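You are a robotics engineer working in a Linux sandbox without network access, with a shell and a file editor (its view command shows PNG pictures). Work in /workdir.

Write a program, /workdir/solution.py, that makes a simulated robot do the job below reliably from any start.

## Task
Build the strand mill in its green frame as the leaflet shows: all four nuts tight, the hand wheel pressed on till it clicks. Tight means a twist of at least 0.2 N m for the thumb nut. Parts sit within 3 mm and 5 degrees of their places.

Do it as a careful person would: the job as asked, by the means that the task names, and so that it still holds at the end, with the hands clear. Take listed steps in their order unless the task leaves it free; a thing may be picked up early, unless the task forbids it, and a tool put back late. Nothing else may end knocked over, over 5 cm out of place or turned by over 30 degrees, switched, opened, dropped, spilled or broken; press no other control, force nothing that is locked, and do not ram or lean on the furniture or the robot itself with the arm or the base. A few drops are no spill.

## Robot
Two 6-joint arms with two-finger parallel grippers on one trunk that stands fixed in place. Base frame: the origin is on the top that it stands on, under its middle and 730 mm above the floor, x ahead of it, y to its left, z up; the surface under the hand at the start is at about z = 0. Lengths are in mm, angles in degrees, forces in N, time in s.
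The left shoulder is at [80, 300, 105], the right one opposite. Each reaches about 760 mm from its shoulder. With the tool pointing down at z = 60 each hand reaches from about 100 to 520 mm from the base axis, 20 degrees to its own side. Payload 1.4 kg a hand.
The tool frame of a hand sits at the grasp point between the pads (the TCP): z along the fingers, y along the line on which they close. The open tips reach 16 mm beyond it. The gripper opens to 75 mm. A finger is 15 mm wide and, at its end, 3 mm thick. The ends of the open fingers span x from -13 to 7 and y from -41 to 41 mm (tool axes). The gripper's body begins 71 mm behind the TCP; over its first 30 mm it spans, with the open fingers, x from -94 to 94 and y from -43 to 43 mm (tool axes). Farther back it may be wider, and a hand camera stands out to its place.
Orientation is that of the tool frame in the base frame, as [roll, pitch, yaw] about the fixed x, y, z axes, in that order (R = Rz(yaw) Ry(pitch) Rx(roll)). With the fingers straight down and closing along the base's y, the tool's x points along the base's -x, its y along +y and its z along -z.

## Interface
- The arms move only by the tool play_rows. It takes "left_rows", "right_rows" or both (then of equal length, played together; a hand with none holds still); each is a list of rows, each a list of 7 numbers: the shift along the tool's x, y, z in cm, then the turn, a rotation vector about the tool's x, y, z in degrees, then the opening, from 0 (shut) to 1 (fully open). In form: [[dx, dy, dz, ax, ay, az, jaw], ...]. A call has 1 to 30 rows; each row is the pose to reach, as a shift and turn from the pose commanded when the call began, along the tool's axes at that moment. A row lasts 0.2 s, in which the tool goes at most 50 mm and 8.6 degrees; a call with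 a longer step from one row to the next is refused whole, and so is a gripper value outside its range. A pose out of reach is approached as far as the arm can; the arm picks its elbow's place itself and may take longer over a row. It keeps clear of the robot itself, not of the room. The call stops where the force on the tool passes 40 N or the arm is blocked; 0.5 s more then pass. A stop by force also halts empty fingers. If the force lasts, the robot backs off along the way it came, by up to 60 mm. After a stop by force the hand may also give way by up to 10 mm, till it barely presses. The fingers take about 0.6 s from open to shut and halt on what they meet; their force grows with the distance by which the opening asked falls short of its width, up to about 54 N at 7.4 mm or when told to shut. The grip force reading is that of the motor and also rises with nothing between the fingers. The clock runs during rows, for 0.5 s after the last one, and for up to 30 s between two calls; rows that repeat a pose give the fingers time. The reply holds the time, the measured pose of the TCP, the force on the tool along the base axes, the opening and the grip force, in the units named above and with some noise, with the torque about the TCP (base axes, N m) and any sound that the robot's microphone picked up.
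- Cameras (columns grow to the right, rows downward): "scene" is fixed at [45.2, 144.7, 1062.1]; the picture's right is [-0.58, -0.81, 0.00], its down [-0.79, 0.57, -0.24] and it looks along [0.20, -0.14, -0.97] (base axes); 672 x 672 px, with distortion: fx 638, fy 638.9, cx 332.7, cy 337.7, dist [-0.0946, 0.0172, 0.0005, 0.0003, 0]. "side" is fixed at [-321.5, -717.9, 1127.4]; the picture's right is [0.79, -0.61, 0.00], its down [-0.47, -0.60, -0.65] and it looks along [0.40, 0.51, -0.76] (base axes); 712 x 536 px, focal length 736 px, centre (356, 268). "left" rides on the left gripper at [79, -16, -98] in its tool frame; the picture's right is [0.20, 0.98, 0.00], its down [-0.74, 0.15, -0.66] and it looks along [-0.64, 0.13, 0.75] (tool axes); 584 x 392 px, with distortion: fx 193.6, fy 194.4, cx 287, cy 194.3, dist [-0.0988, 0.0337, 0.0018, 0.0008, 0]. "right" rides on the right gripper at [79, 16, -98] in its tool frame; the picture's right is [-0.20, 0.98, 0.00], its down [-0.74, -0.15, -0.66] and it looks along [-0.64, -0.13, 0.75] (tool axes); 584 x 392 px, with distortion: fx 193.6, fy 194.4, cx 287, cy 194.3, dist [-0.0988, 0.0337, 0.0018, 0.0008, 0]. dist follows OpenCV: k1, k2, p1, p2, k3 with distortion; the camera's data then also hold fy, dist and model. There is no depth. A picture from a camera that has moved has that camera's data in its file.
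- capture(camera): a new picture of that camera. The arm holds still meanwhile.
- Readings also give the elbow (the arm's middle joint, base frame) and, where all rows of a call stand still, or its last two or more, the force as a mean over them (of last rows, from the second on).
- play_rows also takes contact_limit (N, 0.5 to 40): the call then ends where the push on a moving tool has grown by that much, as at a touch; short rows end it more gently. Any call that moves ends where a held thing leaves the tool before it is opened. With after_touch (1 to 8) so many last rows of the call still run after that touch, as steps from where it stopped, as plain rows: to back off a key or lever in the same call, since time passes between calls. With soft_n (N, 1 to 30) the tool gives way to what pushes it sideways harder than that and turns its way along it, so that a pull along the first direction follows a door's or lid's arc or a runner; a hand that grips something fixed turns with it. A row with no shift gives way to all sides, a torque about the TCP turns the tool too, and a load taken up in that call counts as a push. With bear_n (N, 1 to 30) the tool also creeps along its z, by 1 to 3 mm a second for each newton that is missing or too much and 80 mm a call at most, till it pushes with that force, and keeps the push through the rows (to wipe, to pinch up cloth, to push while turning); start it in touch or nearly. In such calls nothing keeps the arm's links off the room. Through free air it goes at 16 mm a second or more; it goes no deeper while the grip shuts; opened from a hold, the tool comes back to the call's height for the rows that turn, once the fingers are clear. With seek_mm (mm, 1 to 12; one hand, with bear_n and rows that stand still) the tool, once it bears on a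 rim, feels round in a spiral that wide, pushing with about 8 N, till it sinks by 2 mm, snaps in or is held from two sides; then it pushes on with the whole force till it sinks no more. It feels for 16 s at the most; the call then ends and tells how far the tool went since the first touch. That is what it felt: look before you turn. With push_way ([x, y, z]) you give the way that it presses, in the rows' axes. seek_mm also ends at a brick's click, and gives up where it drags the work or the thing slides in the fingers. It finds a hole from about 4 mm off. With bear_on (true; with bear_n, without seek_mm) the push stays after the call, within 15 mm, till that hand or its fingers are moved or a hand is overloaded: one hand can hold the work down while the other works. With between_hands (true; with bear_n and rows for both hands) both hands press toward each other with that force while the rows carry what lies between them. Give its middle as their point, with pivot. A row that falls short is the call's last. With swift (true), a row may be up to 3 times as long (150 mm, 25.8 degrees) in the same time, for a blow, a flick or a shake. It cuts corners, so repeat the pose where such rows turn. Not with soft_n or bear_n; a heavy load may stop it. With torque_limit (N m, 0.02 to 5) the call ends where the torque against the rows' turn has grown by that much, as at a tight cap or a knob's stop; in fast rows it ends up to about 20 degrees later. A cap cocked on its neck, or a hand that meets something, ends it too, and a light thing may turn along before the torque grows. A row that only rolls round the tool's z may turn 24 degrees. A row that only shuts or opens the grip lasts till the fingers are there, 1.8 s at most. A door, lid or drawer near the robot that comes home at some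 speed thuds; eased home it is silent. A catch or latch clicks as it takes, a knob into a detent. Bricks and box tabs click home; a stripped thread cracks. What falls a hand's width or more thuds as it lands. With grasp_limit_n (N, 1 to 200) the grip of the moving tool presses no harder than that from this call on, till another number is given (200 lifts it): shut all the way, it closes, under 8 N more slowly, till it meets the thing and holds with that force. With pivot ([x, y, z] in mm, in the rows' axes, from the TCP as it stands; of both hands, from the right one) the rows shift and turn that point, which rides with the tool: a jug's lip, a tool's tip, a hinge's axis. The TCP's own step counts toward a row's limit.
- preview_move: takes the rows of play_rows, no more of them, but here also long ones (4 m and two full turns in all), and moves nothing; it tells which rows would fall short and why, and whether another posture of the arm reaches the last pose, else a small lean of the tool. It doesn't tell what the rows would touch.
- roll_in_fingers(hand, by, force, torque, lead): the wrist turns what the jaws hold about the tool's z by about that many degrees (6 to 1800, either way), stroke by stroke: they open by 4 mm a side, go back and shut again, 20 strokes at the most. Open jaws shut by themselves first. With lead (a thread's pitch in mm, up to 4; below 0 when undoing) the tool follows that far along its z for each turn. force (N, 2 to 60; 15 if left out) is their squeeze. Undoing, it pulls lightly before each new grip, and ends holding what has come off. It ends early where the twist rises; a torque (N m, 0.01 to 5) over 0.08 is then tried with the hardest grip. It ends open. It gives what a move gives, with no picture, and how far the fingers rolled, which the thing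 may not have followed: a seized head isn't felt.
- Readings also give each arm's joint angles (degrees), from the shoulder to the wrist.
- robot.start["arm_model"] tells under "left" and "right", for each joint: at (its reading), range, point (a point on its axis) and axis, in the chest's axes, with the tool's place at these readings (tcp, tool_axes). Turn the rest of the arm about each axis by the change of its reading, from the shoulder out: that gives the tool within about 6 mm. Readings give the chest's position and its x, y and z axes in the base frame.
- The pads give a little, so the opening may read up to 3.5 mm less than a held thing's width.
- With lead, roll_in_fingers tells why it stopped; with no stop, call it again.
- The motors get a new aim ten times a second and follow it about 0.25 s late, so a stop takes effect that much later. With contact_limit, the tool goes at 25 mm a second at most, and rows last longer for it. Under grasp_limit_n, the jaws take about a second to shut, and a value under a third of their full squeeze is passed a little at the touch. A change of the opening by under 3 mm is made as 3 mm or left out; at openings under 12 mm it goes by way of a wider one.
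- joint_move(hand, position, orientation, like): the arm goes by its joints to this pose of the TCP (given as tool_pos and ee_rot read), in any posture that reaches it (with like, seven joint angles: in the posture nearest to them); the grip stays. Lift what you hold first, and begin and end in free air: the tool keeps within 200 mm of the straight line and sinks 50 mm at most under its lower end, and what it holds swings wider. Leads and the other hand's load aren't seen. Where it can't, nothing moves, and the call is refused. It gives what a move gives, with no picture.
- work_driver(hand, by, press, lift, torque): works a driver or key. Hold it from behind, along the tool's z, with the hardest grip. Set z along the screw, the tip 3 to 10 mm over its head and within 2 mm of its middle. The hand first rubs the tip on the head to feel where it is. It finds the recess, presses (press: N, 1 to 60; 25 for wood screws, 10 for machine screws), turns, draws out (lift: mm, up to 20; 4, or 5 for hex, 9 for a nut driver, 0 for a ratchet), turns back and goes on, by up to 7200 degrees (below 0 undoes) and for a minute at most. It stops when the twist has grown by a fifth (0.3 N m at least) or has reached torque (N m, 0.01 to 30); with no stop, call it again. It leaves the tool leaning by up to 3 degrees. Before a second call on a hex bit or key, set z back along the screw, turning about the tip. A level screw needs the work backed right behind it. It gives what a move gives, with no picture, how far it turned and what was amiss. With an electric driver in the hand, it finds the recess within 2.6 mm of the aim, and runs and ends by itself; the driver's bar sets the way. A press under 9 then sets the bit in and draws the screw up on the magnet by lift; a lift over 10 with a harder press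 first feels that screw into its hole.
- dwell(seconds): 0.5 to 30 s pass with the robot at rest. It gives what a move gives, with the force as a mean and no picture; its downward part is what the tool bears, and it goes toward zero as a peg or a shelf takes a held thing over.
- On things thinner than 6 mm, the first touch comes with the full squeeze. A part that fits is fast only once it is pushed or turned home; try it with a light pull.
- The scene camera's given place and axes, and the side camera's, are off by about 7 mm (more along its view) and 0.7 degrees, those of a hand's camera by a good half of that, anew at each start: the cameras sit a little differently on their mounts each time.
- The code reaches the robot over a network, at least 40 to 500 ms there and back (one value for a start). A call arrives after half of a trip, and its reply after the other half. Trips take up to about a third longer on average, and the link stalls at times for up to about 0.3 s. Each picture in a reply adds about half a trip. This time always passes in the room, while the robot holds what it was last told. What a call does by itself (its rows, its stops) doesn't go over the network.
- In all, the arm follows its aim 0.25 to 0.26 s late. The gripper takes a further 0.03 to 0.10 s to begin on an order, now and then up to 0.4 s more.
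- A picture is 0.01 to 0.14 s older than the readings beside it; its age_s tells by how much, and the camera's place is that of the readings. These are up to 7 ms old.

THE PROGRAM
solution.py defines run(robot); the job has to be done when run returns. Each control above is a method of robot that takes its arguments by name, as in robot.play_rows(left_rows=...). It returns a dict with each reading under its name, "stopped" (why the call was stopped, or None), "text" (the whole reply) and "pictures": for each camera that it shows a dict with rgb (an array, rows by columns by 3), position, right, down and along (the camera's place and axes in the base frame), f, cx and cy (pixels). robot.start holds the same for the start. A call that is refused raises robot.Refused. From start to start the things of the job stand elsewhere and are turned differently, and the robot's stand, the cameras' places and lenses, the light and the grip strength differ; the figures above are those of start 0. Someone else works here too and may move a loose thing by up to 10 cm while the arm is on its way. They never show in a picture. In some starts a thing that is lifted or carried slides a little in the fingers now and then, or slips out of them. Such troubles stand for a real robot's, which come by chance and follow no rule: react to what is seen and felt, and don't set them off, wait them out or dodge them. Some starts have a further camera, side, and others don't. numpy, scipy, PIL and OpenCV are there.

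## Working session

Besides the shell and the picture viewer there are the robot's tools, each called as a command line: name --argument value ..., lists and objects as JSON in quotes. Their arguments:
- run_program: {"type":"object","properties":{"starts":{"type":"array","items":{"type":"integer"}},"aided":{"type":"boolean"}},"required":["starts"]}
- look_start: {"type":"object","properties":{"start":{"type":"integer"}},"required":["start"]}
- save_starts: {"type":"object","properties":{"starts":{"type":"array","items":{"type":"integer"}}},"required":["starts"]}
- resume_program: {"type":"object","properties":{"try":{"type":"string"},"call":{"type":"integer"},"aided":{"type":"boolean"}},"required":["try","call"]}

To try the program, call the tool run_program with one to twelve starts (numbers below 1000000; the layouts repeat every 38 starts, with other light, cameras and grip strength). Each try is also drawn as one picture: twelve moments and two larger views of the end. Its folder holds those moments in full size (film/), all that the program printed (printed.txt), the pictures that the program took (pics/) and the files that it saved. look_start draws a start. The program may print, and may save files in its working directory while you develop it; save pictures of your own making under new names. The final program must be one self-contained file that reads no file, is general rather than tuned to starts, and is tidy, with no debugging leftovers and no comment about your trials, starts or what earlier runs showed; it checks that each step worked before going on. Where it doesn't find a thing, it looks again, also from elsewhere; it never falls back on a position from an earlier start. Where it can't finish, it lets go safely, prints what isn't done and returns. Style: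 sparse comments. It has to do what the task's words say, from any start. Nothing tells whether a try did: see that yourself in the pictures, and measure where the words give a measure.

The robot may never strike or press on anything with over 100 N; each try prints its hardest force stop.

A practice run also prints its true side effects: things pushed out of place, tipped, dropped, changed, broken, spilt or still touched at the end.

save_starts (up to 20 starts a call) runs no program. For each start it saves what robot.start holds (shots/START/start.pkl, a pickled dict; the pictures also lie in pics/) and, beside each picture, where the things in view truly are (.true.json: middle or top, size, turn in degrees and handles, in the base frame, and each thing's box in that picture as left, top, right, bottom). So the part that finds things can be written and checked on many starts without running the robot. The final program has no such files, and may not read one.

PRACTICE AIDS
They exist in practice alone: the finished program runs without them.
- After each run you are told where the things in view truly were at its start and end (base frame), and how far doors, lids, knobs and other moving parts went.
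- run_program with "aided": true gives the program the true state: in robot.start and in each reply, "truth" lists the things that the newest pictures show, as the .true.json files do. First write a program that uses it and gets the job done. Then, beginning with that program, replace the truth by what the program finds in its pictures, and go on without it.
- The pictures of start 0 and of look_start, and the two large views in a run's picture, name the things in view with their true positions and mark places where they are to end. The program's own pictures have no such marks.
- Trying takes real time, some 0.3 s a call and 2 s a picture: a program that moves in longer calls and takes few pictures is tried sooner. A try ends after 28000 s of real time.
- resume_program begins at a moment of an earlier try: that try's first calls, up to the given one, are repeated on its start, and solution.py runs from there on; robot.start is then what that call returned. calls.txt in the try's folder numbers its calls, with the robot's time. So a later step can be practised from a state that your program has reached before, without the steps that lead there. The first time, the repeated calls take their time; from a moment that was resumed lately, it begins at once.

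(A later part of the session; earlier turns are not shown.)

```bash
cd /workdir/dev; wc -l geo.py see.py parts.py chain.py room.py find.py arm.py bench.py plan.py job.py; cat bench.py
```

```text
   128 geo.py
   284 see.py
   121 parts.py
    96 chain.py
    74 room.py
   223 find.py
   270 arm.py
   417 bench.py
   271 plan.py
   562 job.py
  2446 total

# ---------------------------------------------------------------- what is where

KIT = {BRASS: 4, SPACER: 2, NUT: 4, WHEEL: 1, STEEL: 1, RED: 1, BAR: 2, GUIDE: 1}


class Part:
    """A part is astray while it may lie in any way, and askew while it lies on something other than the table."""

    def __init__(self, kind, T, holder=None, astray=False, askew=False):
        self.kind, self.T, self.holder, self.astray, self.askew = kind, T, holder, astray, askew
        self.state, self.sure, self.shifts = "loose", False, 0
        self.seen_by, self.ribs = set(), 0.0


def lean(heading_, forward):
    return rot(EZ * heading_) @ rot(-EY * forward) @ DOWN


def posture_cost(q):
    room = leeway(q)
    return np.where(room > 3.5, (np.maximum(14 - room, 0) / 4) ** 2, np.inf)


class Bench:
    """The arms, what stands on the table, and ways round it."""

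    def __init__(self, robot):
        self.robot = robot
        self.arms = [Arm(robot, name) for name in ("left", "right")]
        self.parts, self.holders, self.shots, self.fallen, self.mirages = [], {}, [], set(), []
        self.leaflet = self.overhead = self.lost_at = self.still = None
        self.empty = []
        self.margin, self.squeeze = 25.0, 0.0
        self.random = np.random.default_rng(0)

    def robot_items(self, but=None, parked=False):
        centre = np.mean([arm.foot @ inv(arm.base) for arm in self.arms], 0)
        items = [(MAST, flat(*centre[:2, 3], 0, heading(centre)))]
        items += [(FOOT, flat(*arm.foot[:2, 3], 0, heading(arm.foot))) for arm in self.arms]
        return items + [item for arm in self.arms if arm is not but for item in arm.body(parked)]

    def things(self, but=()):
        items = [(holder.solids, T) for holder, T in self.holders.items()]
        return items + [(p.kind.solids, p.T) for p in self.parts if p.state != "held" and p not in but]

    def room(self, arm, but=(), now=False):
        """What an arm has to keep clear of: now, or with the other arm parked."""
        items = [(FRAME, np.eye(4), self.margin)] + [(solids, np.eye(4), self.margin) for solids in BEYOND]
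        loose = [p for p in self.parts if p.state == "loose" and not p.holder and p not in but]
        items += [(solids, T, self.margin) for solids, T in self.things([*but, *loose])]
        items += [(p.kind.solids, p.T, self.margin - self.squeeze) for p in loose]
        for solids, T in self.robot_items(arm, parked=not now):
            pad = 3 - 1.5 * self.squeeze if solids is FOOT else 8.0 if solids is MAST else 45.0
            items.append((solids, T, self.margin + pad))
        unseen = ([box((90, 300), pm(330), (0, 270))], np.eye(4), 0.0)
        items.append(unseen if self.leaflet is None else (LEAFLET, self.leaflet, 8.0 + self.margin - 2 * self.squeeze))
        return Room(items, 2.5 * self.margin, 1 - self.squeeze / 9)

    def around(self, shot, but=(), frame=True):
        """The things that may hide others in a shot."""
        view = inv(shot.T)
        return [(solids, view @ T) for solids, T in [(FRAME, np.eye(4))] * frame + self.things(but)]

    def hide(self, shot, arm=None):
        view = inv(shot.T)
        shot.hidden |= silhouette(shot, [(solids, view @ T) for solids, T in self.robot_items(arm)], 3)
        if arm:
            body = [box((-94, 8), pm(75), (-130, -55), "finger")]
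            shot.hidden |= silhouette(shot, arm.in_view() + [(body, inv(arm.lens))], 2)
        return shot

    def in_reach(self, p):
        near = min(norm(p[:2] - arm.foot[:2, 3]) for arm in self.arms)
        return near < 680 and norm(p[:2]) < 640 and -410 < p[0] < 330 and abs(p[1]) < 610

    # ------------------------------------------------------------ getting about

    def travel(self, arm, goal, jaw=None, way=-EZ):
        """Takes the hand round everything to a pose, from which it will go in along a way; a load is carried low."""
        if arm.adrift or not arm.part and np.abs(arm.aimed - arm.q).max() > 2.5:
            arm.aim_here()
        jaw = arm.jaw if jaw is None else jaw
        if jaw < arm.jaw and arm.own_room(arm.solve(goal), arm.gap)[0] < 25:
            arm.set_jaw(jaw, 3)
        gap, held = max(arm.gap, jaw), arm.part and (arm.part.kind.solids, arm.grip)
        if not arm.allows(goal[None], gap):
            raise Barred(f"the {arm.name} arm may not go there")
        room, foot = self.room(arm, now=True), arm.foot
        ends = np.array([arm.tool, goal])
        slack = room.clearance(arm, ends, gap, held, fine=False)
        nodes = list(joints(inv(foot) @ ends))
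        for T, q in zip(ends, nodes[:2]):
            nodes += [joints(inv(foot) @ shifted(T, EZ * dz)) for dz in (20, 45, 80, 125, 175)]
            nodes += [joints(inv(foot) @ T @ pose(-EZ * dz)) for dz in (30, 70)]
            nodes += [q - (0, back, 0, 0, 0, 0) for back in (10, 20, 35)]
            nodes += [(q[0], -25, 0, -15, 0, roll) for roll in (0, q[5])]

        def line(a, b):
            return np.linspace(a, b, int(np.abs((b - a) * (2, 2, 1.5, 1, 1, 0.6)).max() / 3.5) + 2)

        def free(a, b, wide):
            tools = foot @ chain(line(a, b))[:, 6]
            away = np.array([norm(untwist(inv(T) @ tools), axis=1) for T in ends])
            need = np.minimum(wide, (slack[:, None] - 1.5 + 0.14 * away).min(0))
            return (room.clearance(arm, tools, gap, held, False, need) >= need).all() and arm.allows(tools[1:], gap)

        for wide in (16, 16, 10, 6):
            nodes = nodes[:2] + [np.array(q, float) for q in nodes[2:] if leeway(np.array(q)) > 6]
            high = np.maximum(chain(np.array(nodes))[:, 6, 2, 3] - 220, 0) * (0.4 if held else 0)
            cost = norm((np.array(nodes)[:, None] - np.array(nodes)) * (1.5, 1.5, 1.2, 0.8, 0.8, 0.6), axis=2)
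            cost += 4 + high + high[:, None]
            known = set()
            while True:
                before = dijkstra(cost, indices=1, return_predecessors=True)[1]
                if before[0] < 0:
                    break
                path = [0]
                while path[-1] != 1:
                    path.append(before[path[-1]])
                for a, b in zip(path, path[1:]):
                    if (a, b) not in known and not free(nodes[a], nodes[b], wide):
                        cost[a, b] = cost[b, a] = 0
                        break
                    known.add((a, b))
                else:
                    qs = np.vstack([line(nodes[a], nodes[b])[1:] for a, b in zip(path, path[1:])])
                    arm.jaw, arm.refuge = jaw, None
                    arm.trim *= bool(arm.part)
                    arm.follow(arm.solve(foot @ chain(qs)[:, 6]) + arm.trim)
                    arm.refuge = goal[:3, 3], way
                    return
            nodes += list(np.array(nodes)[self.random.integers(2, size=24)]
                          + self.random.normal((0, -15, 0, 0, 0, 0), (12, 15, 15, 15, 15, 25), (24, 6)))
        raise Trouble(f"no free way for the {arm.name} arm")

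    def folded(self, arm, swings):
        """A folded posture, swung outward by one of these angles and drawn back till it has room."""
        room = self.room(arm)
        for back, swing in itertools.product(range(0, 31, 10), swings):
            q = np.array([swing * arm.side, -5 - back, -25 + back / 2, -19, 0, 0])
            if room.clearance(arm, arm.foot @ chain(q)[6], 75, None, False)[0] > 16:
                return q
        return arm.parked

    def park(self, arm):
        if not arm.is_parked():
            self.travel(arm, arm.foot @ chain(arm.parked)[6])

    def use(self, arm):
        for other in self.arms:
            if other is not arm:
                self.park(other)

    def viewpoints(self, arm, point, distance, screens):
        """Poses, best first, from which the hand's camera sees a point well."""
        ray = unit(np.array([-0.36, 0.1 * arm.side, 1]))
        tools, costs, shares = [], [], (0.85, 1, 1.25, 1.6, 2.1)
        for swing, forward, share in itertools.product(range(-100, 101, 20), range(-10, 51, 10), shares):
            R = lean(arm.bearing(point) + swing, forward)
            tools.append(pose(point - R @ (arm.lens[:3, 3] + ray * distance * share), R))
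            costs.append((swing / 50) ** 2 + ((forward - 10) / 16) ** 2 + (np.log(share) / 0.2) ** 2)
        tools = np.array(tools)
        qs = arm.solve(tools, rough=True)
        costs = np.array(costs) + posture_cost(qs)
        ways = unit(carry(tools, arm.lens[:3, 3][None])[:, 0] - point)
        for solids, T in screens:
            lines = carry(inv(T), point + ways[:, None] * np.arange(25, 200, 4)[:, None])
            costs += 12 * ramp(hull(solids).distance(lines, 12), 12, 0)
        room = self.room(arm)
        safe = arm.own_room(qs, 75)[0]
        costs += np.where(safe > 14, 10 * ramp(safe, 35, 15), np.inf) + arm.qualms(tools)
        while np.isfinite(costs).any():
            k = costs.argmin()
            costs[k] = np.inf
            if room.clearance(arm, tools[k], 75, None, False, 14)[0] >= 14:
                costs += 30 * ramp(ways @ ways[k], 0.85, 0.95)
                yield tools[k]

    def views(self, arm, point, distance, count=1, screened=True):
        """Pictures of a point from so many different sides."""
        screens = [(FRAME, np.eye(4))] + [(p.kind.solids, p.T) for p in self.parts if p.state == "placed"]
        for T in itertools.islice(self.viewpoints(arm, point, distance, screens if screened else ()), count):
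            self.use(arm)
            try:
                self.travel(arm, T, 75)
            except Trouble:
                say('no view', traceback.format_exc()[-90:], self.robot.n)  #D
                arm.snags.append(T)
                continue
            yield self.hide(arm.look(), arm)

    def nearest_arm(self, point):
        return min(self.arms, key=lambda arm: abs(norm(point[:2] - arm.foot[:2, 3]) - 230))

    # ------------------------------------------------------------ looking round

    def sight_frame(self, arm, shot):
        """Sets the arm's calibration by the frame, if a shot shows enough of it."""
        def searches():
            if self.margin < 10:
                yield None, (5, 3, 2, 2)
                yield None, (14, 9, 6, 4, 3, 2, 2)
            yield cover(shot, FRAME, inv(shot.T), 45 if self.margin > 10 else 15)[2], (20, 14, 9, 6, 4, 3, 2, 2)

        before = arm.tool  #D
        fit = arm.sight(shot, FRAME, np.eye(4), arm.in_view() + self.around(shot, frame=False), searches(), least=0.4)
        print('  frame %s %.2f n%.0f s%.1f' % (arm.name, fit.score, fit.count, fit.surprise), fit.good, self.robot.n, untwist(inv(before) @ arm.tool))  #D
        NOTE('frame', shot, fit)  #D
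        return fit.good

    def from_above(self, swing=None):
        """A picture of the scene camera, with the arms parked, or folded at another swing."""
        for arm in self.arms:
            q = arm.parked if swing is None else self.folded(arm, [swing])
            if np.abs(arm.q - q).max() > 10:
                self.travel(arm, arm.foot @ chain(q)[6])
        shot = Shot(self.robot.capture(camera="scene")["pictures"]["scene"])
        shot.T = self.overhead.T
        return self.hide(shot)

    def find_mill(self, reply):
        """Takes the mill's axes from the frame, if the scene camera shows it."""
        shot, base = Shot(reply["pictures"]["scene"]), self.arms[0].origin @ inv(self.arms[0].base)
        shot.T = base @ shot.T
        points = blobs(self.hide(shot), "green", 30, 12, 90, lambda p: norm((p - carry(base, EX * 325))[:2]) < 450)
        fit = best_fit(shot, FRAME, np.eye(4), points[:6], range(-90, 91, 10), 50, loose=3)
        if fit and fit.score > 0.35:
            for arm in self.arms:
                arm.origin = inv(fit.place) @ arm.origin
            shot.T, self.overhead = inv(fit.T), shot

    def clear_view(self):
        """Finds the mill, and parks the arms where they have room and hide little."""
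        self.find_mill(self.robot.start)
        for arm in self.arms:
            back = min(range(0, 60, 5), key=lambda d: abs(chain(arm.q - (0, d, 0, 0, 0, 0))[6, 2, 3] - 340))
            arm.follow([arm.q - (0, back, 0, 0, 0, 0)])
        for swing in (0, 20, -20):
            if self.overhead is None:
                for arm in self.arms:
                    arm.follow([(swing * arm.side, *arm.q[1:])])
                self.find_mill(self.robot.capture(camera="scene"))
        if self.overhead is None:
            raise Trouble("the green frame is not to be seen")
        for arm in self.arms:
            arm.parked = self.folded(arm, (62, 80, 100))
        self.use(None)
        self.find_mill(self.robot.capture(camera="scene"))

    def spot_leaflet(self):
        T, merit = find_leaflet(self.shots)
        print('leaflet', T[:2, 3], heading(T), merit)  #D
        if merit > 0.55:
            self.leaflet = T

    def hunches(self):
        """Where a part that has dropped may have come to sit."""
        homes = [(kind, T @ home) for holder, T in self.holders.items() for kind, home in holder.parts]
        homes += [(seat.kind, seat.out(seat.T, seat.stop)) for seat in self.empty]
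        homes += [(NUT, seat.T @ pose(R=rot(OVER))) for seat in self.empty if seat.kind is NUT]
        taken = [p.T[:3, 3] for p in self.parts if p.state != "held" and not p.astray]
        return [(kind, T) for kind, T in homes if all(norm(at - T[:3, 3]) > 9 for at in taken)]

    def make_out(self, shot, kind, point, reach, astray, but=()):
        kinds = [other for other in KIT if other.paint == kind.paint != "steel" or other is kind]
        things = [(FRAME, np.eye(4))] + self.things(but)
        return identify(shot, kinds, point, reach, things, astray, self.hunches() if astray else [])

    def odds_at(self, point):
        return 1.0 if self.lost_at is None else 1 / (1 + (norm(point - self.lost_at) / 250) ** 2)

    def shows_well(self, shot, p):
        far = norm(shot.T[:3, 3] - p)
        return self.in_reach(p) and shot.T[2, 3] - p[2] > 0.42 * far and far < 2.4 * shot.focal[0]

    def vacant(self, p):
        """Whether no known part lies at a place, and none has been looked for there in vain."""
        taken = [q.T[:3, 3] for q in self.parts if q.state == "loose" and not q.holder]
        return all(norm((p - q)[:2]) > 24 for q in taken) and all(norm((p - q)[:2]) > 15 for q in self.mirages)

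    def as_before(self, p):
        """Whether the scene camera has seen no change at a place since a part was lost."""
        uv = self.overhead.project(p)
        if self.lost_at is None or self.still is None or not self.overhead.shows(uv):
            return False
        return self.still[int(uv[1]), int(uv[0])]

    @contextlib.contextmanager
    def covered(self, shot, paints):
        """Hides, for a while, the leaflet and the known things of these paints."""
        scene = [([s for s in solids if s.paint in paints], T) for solids, T in self.around(shot)]
        scene += [] if self.leaflet is None else [(LEAFLET, inv(shot.T) @ self.leaflet)]
        hidden = shot.hidden
        shot.hidden = hidden | silhouette(shot, scene, 2)
        try:
            yield
        finally:
            shot.hidden = hidden

    def spot_holder(self, shot, holder):
        with self.covered(shot, PAINTS):
            fit = find_holder(shot, holder, lambda p: self.shows_well(shot, p))
        if fit and fit.score > 0.3 and fit.share > 0.3:
            self.holders[holder] = fit.place
            self.parts += [Part(kind, fit.place @ T, holder) for kind, T in holder.parts]
            print('holder', holder.paint, fit.place[:2, 3], heading(fit.place), '%.2f %.2f' % (fit.score, fit.share))  #D

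    def spot_parts(self, shot, kind, astray):
        homes = [T[:3, 3] for other, T in self.hunches() if astray and other is kind]
        homes = [home for home in homes if shot.shows(shot.project(home), 15)]

        def allowed(p, homes=()):
            likely = not astray or not self.as_before(p) or any(norm(p - home) < 10 for home in homes)
            return likely and self.shows_well(shot, p) and self.vacant(p)

        z, least, most, alike = PATCHES[kind.paint]
        steel = kind.paint == "steel"
        with self.covered(shot, (kind.paint, *alike) if astray else PAINTS):
            points = busy_spots(shot, z, allowed) if steel else blobs(shot, kind.paint, z, least, most, allowed)
        if astray and not steel:
            with self.covered(shot, (kind.paint,)):
                more = blobs(shot, kind.paint, z, least, most, allowed)
            points += [p for p in more if all(norm(p - q) > 14 for q in points)][:3]
        with contextlib.nullcontext() if astray else self.covered(shot, PAINTS):
            fits = [fit for p in points + homes for fit in self.make_out(shot, kind, p, 25, astray)[:1]]
        for fit in sorted(fits, key=lambda f: -f.merit * self.odds_at(f.place[:3, 3])):
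            print('  spot', fit.kind.name, fit.place[:3, 3], 'm%.0f s%.2f h%.2f' % (fit.merit, fit.score, fit.share), self.robot.n)  #D
            wanted = not steel or fit.kind in self.missing()
            if wanted and allowed(fit.place[:3, 3], homes) and plausible(fit, astray):
                self.parts.append(Part(fit.kind, fit.place, None, astray, fit.askew))
                (say if astray else print)('part', fit.kind.name, fit.place[:3, 3], round(heading(fit.place)), '%.1f %.2f %.2f' % (fit.place[2, 2], fit.score, fit.share), self.robot.n)  #D

    def spot_things(self, shot):
        """Adds the holders and loose parts in a shot that are not known yet."""
        for holder in HOLDERS:
            if holder not in self.holders:
                self.spot_holder(shot, holder)
        for kind in KIT:
            astray = kind in self.fallen and kind in self.missing()
            if astray or kind is BRASS or kind in self.missing() and kind in (SPACER, NUT, WHEEL):
                self.spot_parts(shot, kind, astray)

    def in_plain_view(self, shot, part):
        points = carry(inv(shot.T) @ part.T, part.kind.corners[::max(1, len(part.kind.corners) // 12)] * 0.8)
        uv = shot.pixels(points)
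        if points[:, 2].min() < 30 or norm(points[0]) > 2 * shot.focal[0] or not shot.shows(uv, 10).all():
            return False
        screens = self.around(shot, [part]) + [(LEAFLET, inv(shot.T) @ self.leaflet)] * (self.leaflet is not None)
        column, row = uv.astype(int).T
        return ((cast(screens, unit(points))[0] > norm(points, axis=1)) & ~shot.hidden[row, column]).mean() > 0.85

    def forget(self, part):
        self.parts.remove(part)
        if part.sure or part.holder:
            self.fallen.add(part.kind)
            self.lost_at, self.still = part.T[:3, 3] * (1, 1, 0) + EZ * 15, None
        (say if part.sure else print)('forget', part.kind.name, part.T[:3, 3], self.robot.n)  #D

    def review(self, shot):
        """Brings the loose parts that a shot shows up to date; one is gone where the table or other paint shows."""
        for part in list(self.parts):
            if part.state == "loose" and not part.holder and self.in_plain_view(shot, part):
                patch = silhouette(shot, [(part.kind.solids, inv(shot.T) @ part.T)], 2) & ~shot.hidden
                low, high = np.percentile(shot.rgb[patch], (10, 90), axis=0)
                painted = (shot.masks[part.kind.paint][patch] > 0.4).mean()
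                print('  review', part.kind.name, part.T[:3, 3], '%.2f p%.2f' % ((low / high).min(), painted))  #D
                if (low / high).min() > 0.75 and low.min() > 0.5 or painted < 0.12:
                    self.forget(part)
                elif not (part.astray or part.askew or part.seen_by) and part.kind.paint != "steel":
                    rest = pose(EZ * part.T[2, 3], part.T[:3, :3])
                    _, share, T = next(guesses(shot, part.kind.solids, rest, part.T[:3, 3], [0], 14))
                    part.T = T if share > 0.2 else part.T
        self.spot_things(shot)

    def missing(self):
        return [h for h in HOLDERS if h not in self.holders] + [
            kind for kind, count in KIT.items() if sum(p.kind is kind for p in self.parts) < count]

    def glances(self):
        """Pictures from above, and of where a part was lost."""
        shot = self.from_above()
        self.still = unchanged(shot, self.overhead)
        yield shot
        if self.lost_at is not None:
            yield from self.views(self.nearest_arm(self.lost_at), self.lost_at, 200, 2)
        yield from map(self.from_above, (100, 20))

    def search(self, kind):
        """Glances round for all that is missing, then combs the table while a holder or one of this kind is."""
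        for shot in self.glances():
            self.review(shot)
            if not self.missing():
                return
        spots = [np.array([x, y, 15.0]) for y in range(-480, 481, 160) for x in (-300, -110, 80)]
        for spot in sorted(filter(self.in_reach, spots), key=lambda p: -self.odds_at(p)):
            if not {kind, *HOLDERS} & {*self.missing()}:
                return
            for shot in self.views(self.nearest_arm(spot), spot, 260):
                self.review(shot)

    def survey(self):
        self.clear_view()
        self.shots = [self.overhead]
        self.spot_leaflet()
        self.spot_things(self.overhead)
        for margin, distance, count in ((25.0, 300, 1), (6.0, 250, 3)):
            self.margin = margin
            for arm in self.arms:
                for shot in self.views(arm, EZ * 60, distance, count, screened=False):
                    if self.sight_frame(arm, shot) and count > 1:
                        self.shots.append(shot)
        self.margin = 0.0
        self.spot_leaflet()
        for shot in self.shots:
            if self.missing():
                self.spot_things(shot)
```

```bash
cd /workdir/dev; cat room.py; cat plan.py
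```

```text
# ---------------------------------------------------------------- keeping clear

class Hull:
    """Convex solids as planes, corners and points along their edges."""

    def __init__(self, solids, spacing=8):
        self.planes = [np.c_[s.normals, -s.offsets].astype(np.float32) for s in solids]
        self.corners = np.vstack([s.points for s in solids])
        self.lo, self.hi = self.corners.min(0), self.corners.max(0)
        self.wires = {fine: wire(solids, spacing * (1 if fine else 2.5)) for fine in (False, True)}

    def distance(self, points, horizon):
        """For each set of points, how near it comes."""
        flatted = points.reshape(-1, 3)
        near = np.flatnonzero(((flatted > self.lo - horizon) & (flatted < self.hi + horizon)).all(1))
        out = np.full(len(flatted), horizon, np.float32)
        if len(near):
            lifted = np.vstack([flatted[near].T, np.ones(len(near))]).astype(np.float32)
            out[near] = np.minimum(np.min([(planes @ lifted).max(0) for planes in self.planes], 0), horizon)
        return out.reshape(points.shape[:-1]).min(-1)


# The wall behind the table, the window sill, and the neighbouring tables' things.
BEYOND = [[box((385, 600), pm(900), (0, 900))], [box((320, 600), (500, 900), (0, 300))]] + [
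    [box(pm(600), (s * 740, s * 900), (0, 240))] for s in (-1, 1)]
HULLS = {}


def hull(solids):
    if id(solids) not in HULLS:
        HULLS[id(solids)] = solids, Hull(solids, 4 if solids in FINGERS.values() else 20 if solids in LIMBS else 8)
    return HULLS[id(solids)][1]


class Room:
    """The table and a list of (solids, pose, room to leave) as obstacles. Care, from 1 down, scales the room that the
    arm wants, and how much wider than a part the fingers open."""
    HORIZON = 24

    def __init__(self, items, floor=0.0, care=1.0):
        self.floor, self.care, self.play = floor, care, 3 + 13 * care
        self.items = [(hull(solids), inv(T), pad) for solids, T, pad in items]
        corners = [carry(T, hull(solids).corners) for solids, T, _ in items]
        self.corners = corners
        self.lo = np.array([c.min(0) - pad for c, (_, _, pad) in zip(corners, items)])
        self.hi = np.array([c.max(0) + pad for c, (_, _, pad) in zip(corners, items)])

    def distance(self, solids, poses, fine=True, want=0):
        """How much room, over what it wants, a body has in each pose."""
        body, horizon = hull(solids), self.HORIZON + want
        cloud = carry(poses, body.wires[fine])
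        out = np.minimum(cloud[..., 2].min(1) - self.floor, horizon)
        lo, hi = cloud.min(1)[:, None] - horizon, cloud.max(1)[:, None] + horizon
        near = ((self.lo < hi) & (self.hi > lo)).all(2)
        for k in np.flatnonzero(near.any(0)):
            (other, into, pad), rows = self.items[k], near[:, k]
            out[rows] = np.min([out[rows], other.distance(carry(into, cloud[rows]), horizon + pad) - pad,
                                body.distance(carry(inv(poses[rows]), self.corners[k]), horizon + pad) - pad], 0)
        return out - want

    def clearance(self, arm, tools, gap, held=None, fine=True, enough=-np.inf):
        """The room that the arm has at each tool pose; held is (solids, pose in the tool)."""
        tools = np.reshape(tools, (-1, 4, 4))
        links = arm.foot @ chain(joints(inv(arm.foot) @ tools))
        bodies = [(PALM, tools, 3), (WRIST, tools, 6)]
        bodies += [(FINGERS[side], tools @ pose(EY * side * gap / 2), 0) for side in (-1, 1)]
        bodies += [(LIMBS[k], links[:, k], 10) for k in (3, 2)] + ([(held[0], tools @ held[1], 0)] if held else [])
        room = np.full(len(tools), float(self.HORIZON))
        for solids, poses, want in bodies:
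            room = np.minimum(room, self.distance(solids, poses, fine, want * self.care))
            if np.any(room < enough):
                return room
        return np.minimum(room, arm.own_room(arm.solve(tools, rough=True), gap)[1])

# ---------------------------------------------------------------- choosing how to take a part

LIFT = 32.0
SKEWS = np.array([pose(R=rot((a, b, c))) for a, b in [(0, 0), *ring(0, 0, 11, 8)] for c in (0, 15, -15)])
RAKES = np.array([pose(R=rot(EY * ahead) @ rot(EX * aside) @ rot(EZ * spin) @ DOWN)
                  for ahead in range(-45, 46, 15) for aside in range(-30, 31, 15) for spin in (0, 180)])
TILTS = np.array([[pose(R=rot(way * angle)) for way in (EX, -EX, EY, -EY)] for angle in range(0, 61, 6)])


class Seat:
    """Where a part belongs. Distances count back against the way in: where the part meets the seat's mouth, where it
    is clear of the frame, from where it may slide in alone, and where it stops till it is turned or pressed."""

    def __init__(self, name, kind, T, mouth, clear, fall=0.0, stop=0.0, way=-EZ):
        self.name, self.kind, self.T, self.way = name, kind, T, way
        self.mouth, self.clear, self.fall, self.stop = mouth, clear, fall, stop
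        self.part, self.done = None, False

    def out(self, T, distance):
        return shifted(T, -self.way * distance)


def seats():
    """The leaflet's steps in order, each a list of places to fill."""
    towers = (("left", TOWER_Y), ("right", -TOWER_Y))
    return [
        [Seat(f"lower {n} brass block", BRASS, pose((0, y, 58.3)), 83, 99, 24) for n, y in towers],
        [Seat("steel roller", STEEL, pose((0, 0, 71)), 15, 86, 6)],
        [Seat(f"{n} spacer block", SPACER, pose((0, y, 86.8)), 57, 73, 12) for n, y in towers],
        [Seat("red roller", RED, pose((0, 0, 102)), 15, 56, 3)],
        [Seat(f"upper {n} brass block", BRASS, pose((0, y, 115.3), rot(OVER)), 26, 42, 9) for n, y in towers],
        [Seat(f"{n} clamp bar", BAR, pose((0, y, 132.3)), 19, 33, 6) for n, y in towers],
        [Seat(f"{m} {n} thumb nut", NUT, pose((x, y, 144.3)), 11, 27, stop=5.7)
         for m, x in (("back", STUD_X), ("front", -STUD_X)) for n, y in towers],
        [Seat("hand wheel", WHEEL, pose((0, SHAFT_END - 9.5, 71), rot((90, 0, 0))), 15, 31, stop=2, way=EY)],
        [Seat("strand guide", GUIDE, pose((POCKET_X, 0, 57)), 16, 31, 6)]]


def tightness(room):
    return np.where(room > 1.2, np.maximum(8 - room, 0) ** 2 / 7, np.inf)


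def opening(width, play=16):
    return np.minimum(75.0, width + play)


def skewed(arm, room, kind, T):
    """Grasps in which the part has to give way to the fingers; it won't about the line on which they close."""
    poses = pose(T[:3, 3]) @ SKEWS @ pose(R=T[:3, :3])
    across = (product(poses, kind.same)[:, None] @ kind.grasps)[..., :3, 1]
    along = (across * np.repeat(rotvec(SKEWS), len(kind.same), 0)[:, None]).sum(-1)
    return Ends(arm, room, kind, poses, among=np.abs(along) < 4.5)


def tipped(kind, place, rest):
    """Poses on the table from which a part falls into a rest."""
    poses = place @ TILTS @ rest
    poses[..., 2, 3] -= carry(poses, kind.corners)[..., 2].min(-1)
    heights = poses[..., 2, :] @ (*kind.solids[0].points.mean(0), 1)
    rising = np.minimum.accumulate(np.diff(heights, axis=0)) > 0
    return np.vstack([poses[0, :1]] + [shifted(poses[k][rising[k + 1]], EZ * z) for k, z in ((2, 0), (3, 0), (8, 5))])


def rakes(part, bearing, gap):
    """Poses of the hand, fingertips just over the table, from which it pushes a part that way, and their overhang."""
    place = flat(*part.T[:2, 3], 0, bearing)
    corners = carry(inv(place) @ part.T, part.kind.corners)
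    tips = carry(RAKES, np.vstack([hull(FINGERS[side]).wires[True] + EY * side * gap / 2 for side in (-1, 1)]))
    top = corners[:, 2].max()
    heights = tips[..., 2] - tips[..., 2].min(1, keepdims=True) + np.clip(0.3 * top, 2.5, 8)
    high, low = (np.where(heights < z, tips[..., 0], -np.inf).max(1) for z in (top + 2, 4 + 0.3 * top))
    tools = RAKES.copy()
    behind, aside = corners[:, 0].min() - 6 - high, (TIP - PAD) * -RAKES[:, 1, 2]
    tools[:, :3, 3] = np.c_[behind, aside, (heights - tips[..., 2])[:, 0]]
    return place @ tools, high - low


class Ends:
    """The grasps of a part at one end of a move: costs by posture at once, and by room as they are asked for.
    Where the part may have several poses, the others cost so much for each degree from the first."""

    def __init__(self, arm, room, kind, poses, seat=None, held=False, among=True, price=1.0):
        self.arm, self.room, self.kind, self.seat = arm, room, kind, seat
        self.grasps, self.widths, self.extra = (inv(arm.grip)[None], [arm.width], 0) if held else (
            kind.grasps, kind.widths, kind.costs)
        poses = np.reshape(poses, (-1, 4, 4))
        self.T, self.same, self.poses = poses[0], np.tile(kind.same, (len(poses), 1, 1)), product(poses, kind.same)
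        self.tools = self.poses[:, None] @ self.grasps
        self.costs = np.full(self.tools.shape[:2], np.inf)
        self.checked, self.falls = np.zeros(self.costs.shape, bool), np.zeros(self.costs.shape)
        usable = (self.tools[..., 2, 2] < -0.2) & among
        if usable.any():
            self.costs[usable] = self.posture_costs(self.tools[usable], (usable * self.widths)[usable])
            self.costs += np.repeat(price * norm(rotvec(inv(poses[0]) @ poses), axis=1), len(kind.same))[:, None]

    def posture_costs(self, tools, widths):
        arm, seat = self.arm, self.seat
        costs = (np.degrees(np.arccos(np.minimum(-tools[:, 2, 2], 1))) / 28) ** 2
        if seat and seat.kind is WHEEL:
            wrist = levers(arm.solve(tools, rough=True), seat.way @ arm.foot[:3, :3])[:, 3:]
            costs = costs / 4 + (norm(wrist, axis=1) / 0.06) ** 2
        safe, sure = arm.own_room(arm.solve(tools, rough=True), opening(widths, self.room.play))
        costs += np.where(sure > 1, 30 * ramp(safe, 25, -20), np.inf)
        costs += 8 * ramp(tools[:, 2, 0], 0.1, 0.7) + arm.qualms(tools)
        way, marks = (seat.way, (0, seat.mouth + 4, seat.clear)) if seat else (-EZ, (0, LIFT))
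        return costs + np.max([posture_cost(arm.solve(shifted(tools, -way * d), rough=True)) for d in marks], 0)

    def check(self, k, g):
        T, width, seat = self.tools[k, g], self.widths[g], self.seat
        self.checked[k, g] = True
        if not seat:
            tools = np.array([shifted(T, EZ * z) for z in (LIFT, 15, 1.5)])
            gap = opening(width, 0.75 * self.room.play)
            self.costs[k, g] += tightness(self.room.clearance(self.arm, tools, gap, enough=1.2).min())
            self.costs[k, g] += 20 * ramp(self.room.distance(SIGHT_LINE, tools).min(), 4, -1)
            if self.costs[k, g] < np.inf and not self.arm.allows(tools, gap, 1 + 2 * self.room.care):
                self.costs[k, g] = np.inf
            return
        heights = np.r_[np.arange(0, seat.fall + 1, 3), np.linspace(seat.fall, seat.clear, 5)[1:]]
        tools = np.array([seat.out(T, d) for d in heights])
        enough = np.where(heights >= seat.fall, 1.2, -np.inf)
        rooms = np.minimum.accumulate(self.room.clearance(self.arm, tools, width + 6, enough=enough)[::-1])[::-1]
        costs = (tightness(rooms) + heights / 3 + 15 * ramp(rooms, 14, 2) * (seat.kind is WHEEL))[heights <= seat.fall]
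        self.costs[k, g] += costs.min()
        self.falls[k, g] = heights[costs.argmin()]


class Move:
    """The cheapest grasp that suits both ends. grasp is the hand's pose in the part, T the part's at the far end,
    and rest the part's once it is let go."""

    def __init__(self, part=None, pick=None, put=None, budget=np.inf):
        self.cost, self.part = np.inf, part
        ends = [end for end in (put, pick) if end]
        while ends:
            total = sum(end.costs.min(0) for end in ends) + put.extra
            g = total.argmin()
            if not total[g] < budget:
                break
            ways = [end.costs[:, g].argmin() for end in ends]
            unchecked = [(end, k) for end, k in zip(ends, ways) if not end.checked[k, g]]
            if unchecked:
                unchecked[0][0].check(unchecked[0][1], g)
                continue
            same = pick.same[ways[1]] if pick else np.eye(4)
            self.cost, self.arm, self.seat, self.width = total[g], put.arm, put.seat, put.widths[g]
            self.grip, self.fall = inv(same @ put.grasps[g]), put.falls[ways[0], g]
            self.T, self.rest = put.poses[ways[0]] @ inv(same), put.T @ put.same[ways[0]] @ inv(same)
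            if pick:
                self.grasp, self.gap = inv(part.T) @ pick.tools[ways[1], g], opening(self.width, pick.room.play)
            break

    def __lt__(self, other):
        return self.cost < other.cost


class Planner(Bench):
    def stations(self, part, arms, count=4):
        """Free places on the table that suit these arms."""
        spots = np.mgrid[130:431:25, -400:401:25, 12:13].reshape(3, -1).T
        spots = carry(self.arms[0].origin @ inv(self.arms[0].base), spots)
        items = [(FRAME, np.eye(4))] + self.things([part]) + self.robot_items(parked=True)
        items += [(LEAFLET, self.leaflet)] * (self.leaflet is not None)
        free = np.min([hull(solids).distance(carry(inv(T), spots)[:, None], 200) for solids, T in items], 0)
        free -= min(45, norm(part.kind.corners, axis=1).max())
        cost = np.where(free > 14, (np.maximum(70 - free, 0) / 25) ** 2, np.inf)
        cost += 6 * ramp(norm(spots, axis=1), 190, 110)
        cost += sum(((norm(spots[:, :2] - arm.foot[:2, 3], axis=1) - 290) / 70) ** 2 for arm in arms)
        chosen = []
        for k in np.argsort(cost)[:np.isfinite(cost).sum()]:
            if len(chosen) < count and all(norm(spots[k] - p) > 60 for p in chosen):
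                chosen.append(spots[k])
        return chosen

    def direct(self, parts, empty, arms):
        """The best move of one of the parts straight into one of the empty seats."""
        best = Move()
        for part, arm in itertools.product(parts, arms):
            room = self.room(arm, [part])
            pick = None if arm.part else Ends(arm, room, part.kind, part.T)
            for seat in empty:
                best = min(best, Move(part, pick, Ends(arm, room, part.kind, seat.T, seat, not pick), best.cost))
        return best

    def relay(self, part, empty, budget=np.inf, onward=True, skew=False):
        """The best move to a place on the table from which the part can go on to a seat, or lies a better way up."""
        kind, best = part.kind, Move()
        rooms = {arm: self.room(arm, [part]) for arm in self.arms}
        picks = {arm: None for arm in self.arms if arm.part} or {
            arm: (skewed if skew else Ends)(arm, rooms[arm], kind, part.T) for arm in self.arms}
        puts = {arm: [Ends(arm, rooms[arm], kind, seat.T, seat) for seat in empty] for arm in self.arms if onward}
        pairs = itertools.product(picks, self.arms) if onward else zip(picks, picks)
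        routes = [(first, second, spot) for first, second in pairs for spot in self.stations(part, {first, second})]
        wanted = empty[0].T if kind is BRASS and empty else kind.rests[0]
        extras = [kind.turnover(rest, part.T if onward or not empty else wanted) / 4
                  + 25 * part.shifts * (kind.turnover(rest, part.T) < 25 and not onward) for rest in kind.rests]
        for extra, rest in sorted(zip(extras, kind.rests), key=lambda pair: pair[0]):
            options = []
            for (first, second, spot), yaw in itertools.product(routes, kind.yaws(rest, 30)):
                pick, poses = picks[first], tipped(kind, flat(*spot[:2], 0, yaw), rest)
                if extra + 6 > budget or rooms[first].distance(kind.solids, shifted(poses[:1], EZ * 10), False)[0] < 9:
                    continue
                taking = pick.costs.min(0) if pick else 0.0
                down = Ends(first, rooms[first], kind, poses if kind.turnover(rest, part.T) > 25 else poses[0],
                            held=not pick, among=np.isfinite(taking), price=0.25)
                bound, up, later = (taking + down.costs.min(0) + down.extra).min(), None, 0.0
                if bound + extra < budget:
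                    if onward:
                        up = Ends(second, rooms[second], kind, poses[0])
                        later = min((up.costs.min(0) + put.costs.min(0) + up.extra).min() for put in puts[second])
                    options.append((bound + later + extra, later + extra, pick, down, up))
            for bound, later, pick, down, up in sorted(options, key=lambda option: option[0]):
                if not bound < budget - 2:
                    break
                move = Move(part, pick, down, budget - later)
                move.cost += extra
                if onward and move.cost < np.inf:
                    move.cost += min(Move(part, up, put, budget - move.cost) for put in puts[up.arm]).cost
                best = min(best, move)
                budget = min(budget, best.cost)
        return best

    def nudge(self, part):
        """The best push along the table that brings a hemmed-in part to where it is easy to take:
        cost, arm, the hand's first pose, the part's shift, and the opening."""
        kind, best = part.kind, (np.inf,)
        gap, rooms = min(25.0, kind.widths.min() / 2 + 2), {arm: self.room(arm, [part]) for arm in self.arms}
        for arm, bearing in itertools.product(self.arms, range(0, 360, 15)):
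            room, way = rooms[arm], rot(EZ * bearing) @ EX
            if way[0] < -0.1 and carry(inv(arm.foot), part.T[:3, 3])[0] < 120:
                continue
            tools, costs = rakes(part, bearing, gap)
            costs = costs / 3 + (tools[:, 2, 1] / 0.3) ** 2 + (tools[:, 2, 0] / 0.5) ** 2 + arm.qualms(tools)
            worst, need = np.zeros(len(tools)), min(4, room.distance(kind.solids, shifted(part.T, EZ * 5)[None])[0] - 1)
            for length, lift in [(-6, LIFT), (-6, 12)] + [(length, 0) for length in range(-6, 130, 12)]:
                left = np.flatnonzero(costs + worst + length / 8 < best[0])
                place = shifted(part.T, way * max(length, 0))
                if not len(left) or room.distance(kind.solids, shifted(place, EZ * 5)[None])[0] < need:
                    break
                at = shifted(tools[left], way * (length + 6) + EZ * lift)
                worst[left] = np.maximum(worst[left], posture_cost(arm.solve(at, rough=True)) + 2 * tightness(
                    room.clearance(arm, shifted(at, EZ), gap, fine=False)))
                cost = (costs + worst).min() + length / 8
                if length > 0 and length % 24 == 18 and cost < best[0]:
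                    budget = min(25, best[0] - cost)
                    later = min(Move(part, None, Ends(a, rooms[a], kind, place), budget) for a in self.arms).cost
                    while (costs + worst).min() + length / 8 + later < best[0]:
                        k = (costs + worst).argmin()
                        path = np.array([shifted(tools[k], d) for d in (EZ * LIFT, EZ * 15, EZ, way * 20)])
                        if arm.allows(path, gap, 2):
                            best = costs[k] + worst[k] + length / 8 + later, arm, tools[k], way * length, gap
                        else:
                            costs[k] = np.inf
        return best

    def plan(self, parts, empty):
        """The best next move for the empty seats; a block is turned right over only where no other will do."""
        suited = [part for part in parts if part.kind is not BRASS or BRASS.turnover(part.T, empty[0].T) < 135]
        if 0 < len(suited) < len(parts):
            best = self.plan(suited, empty)
            if best.cost < np.inf:
                return best
        best = self.direct(parts, empty, [arm for arm in self.arms if arm.part] or self.arms)
        for limit, onward, skew in ((24, True, False), (70, True, True), (999, False, True)):
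            for part in parts:
                if best.cost > limit:
                    move = self.relay(part, empty, best.cost - 12, onward, skew)
                    move.cost += 12
                    best = min(best, move)
        return best
```

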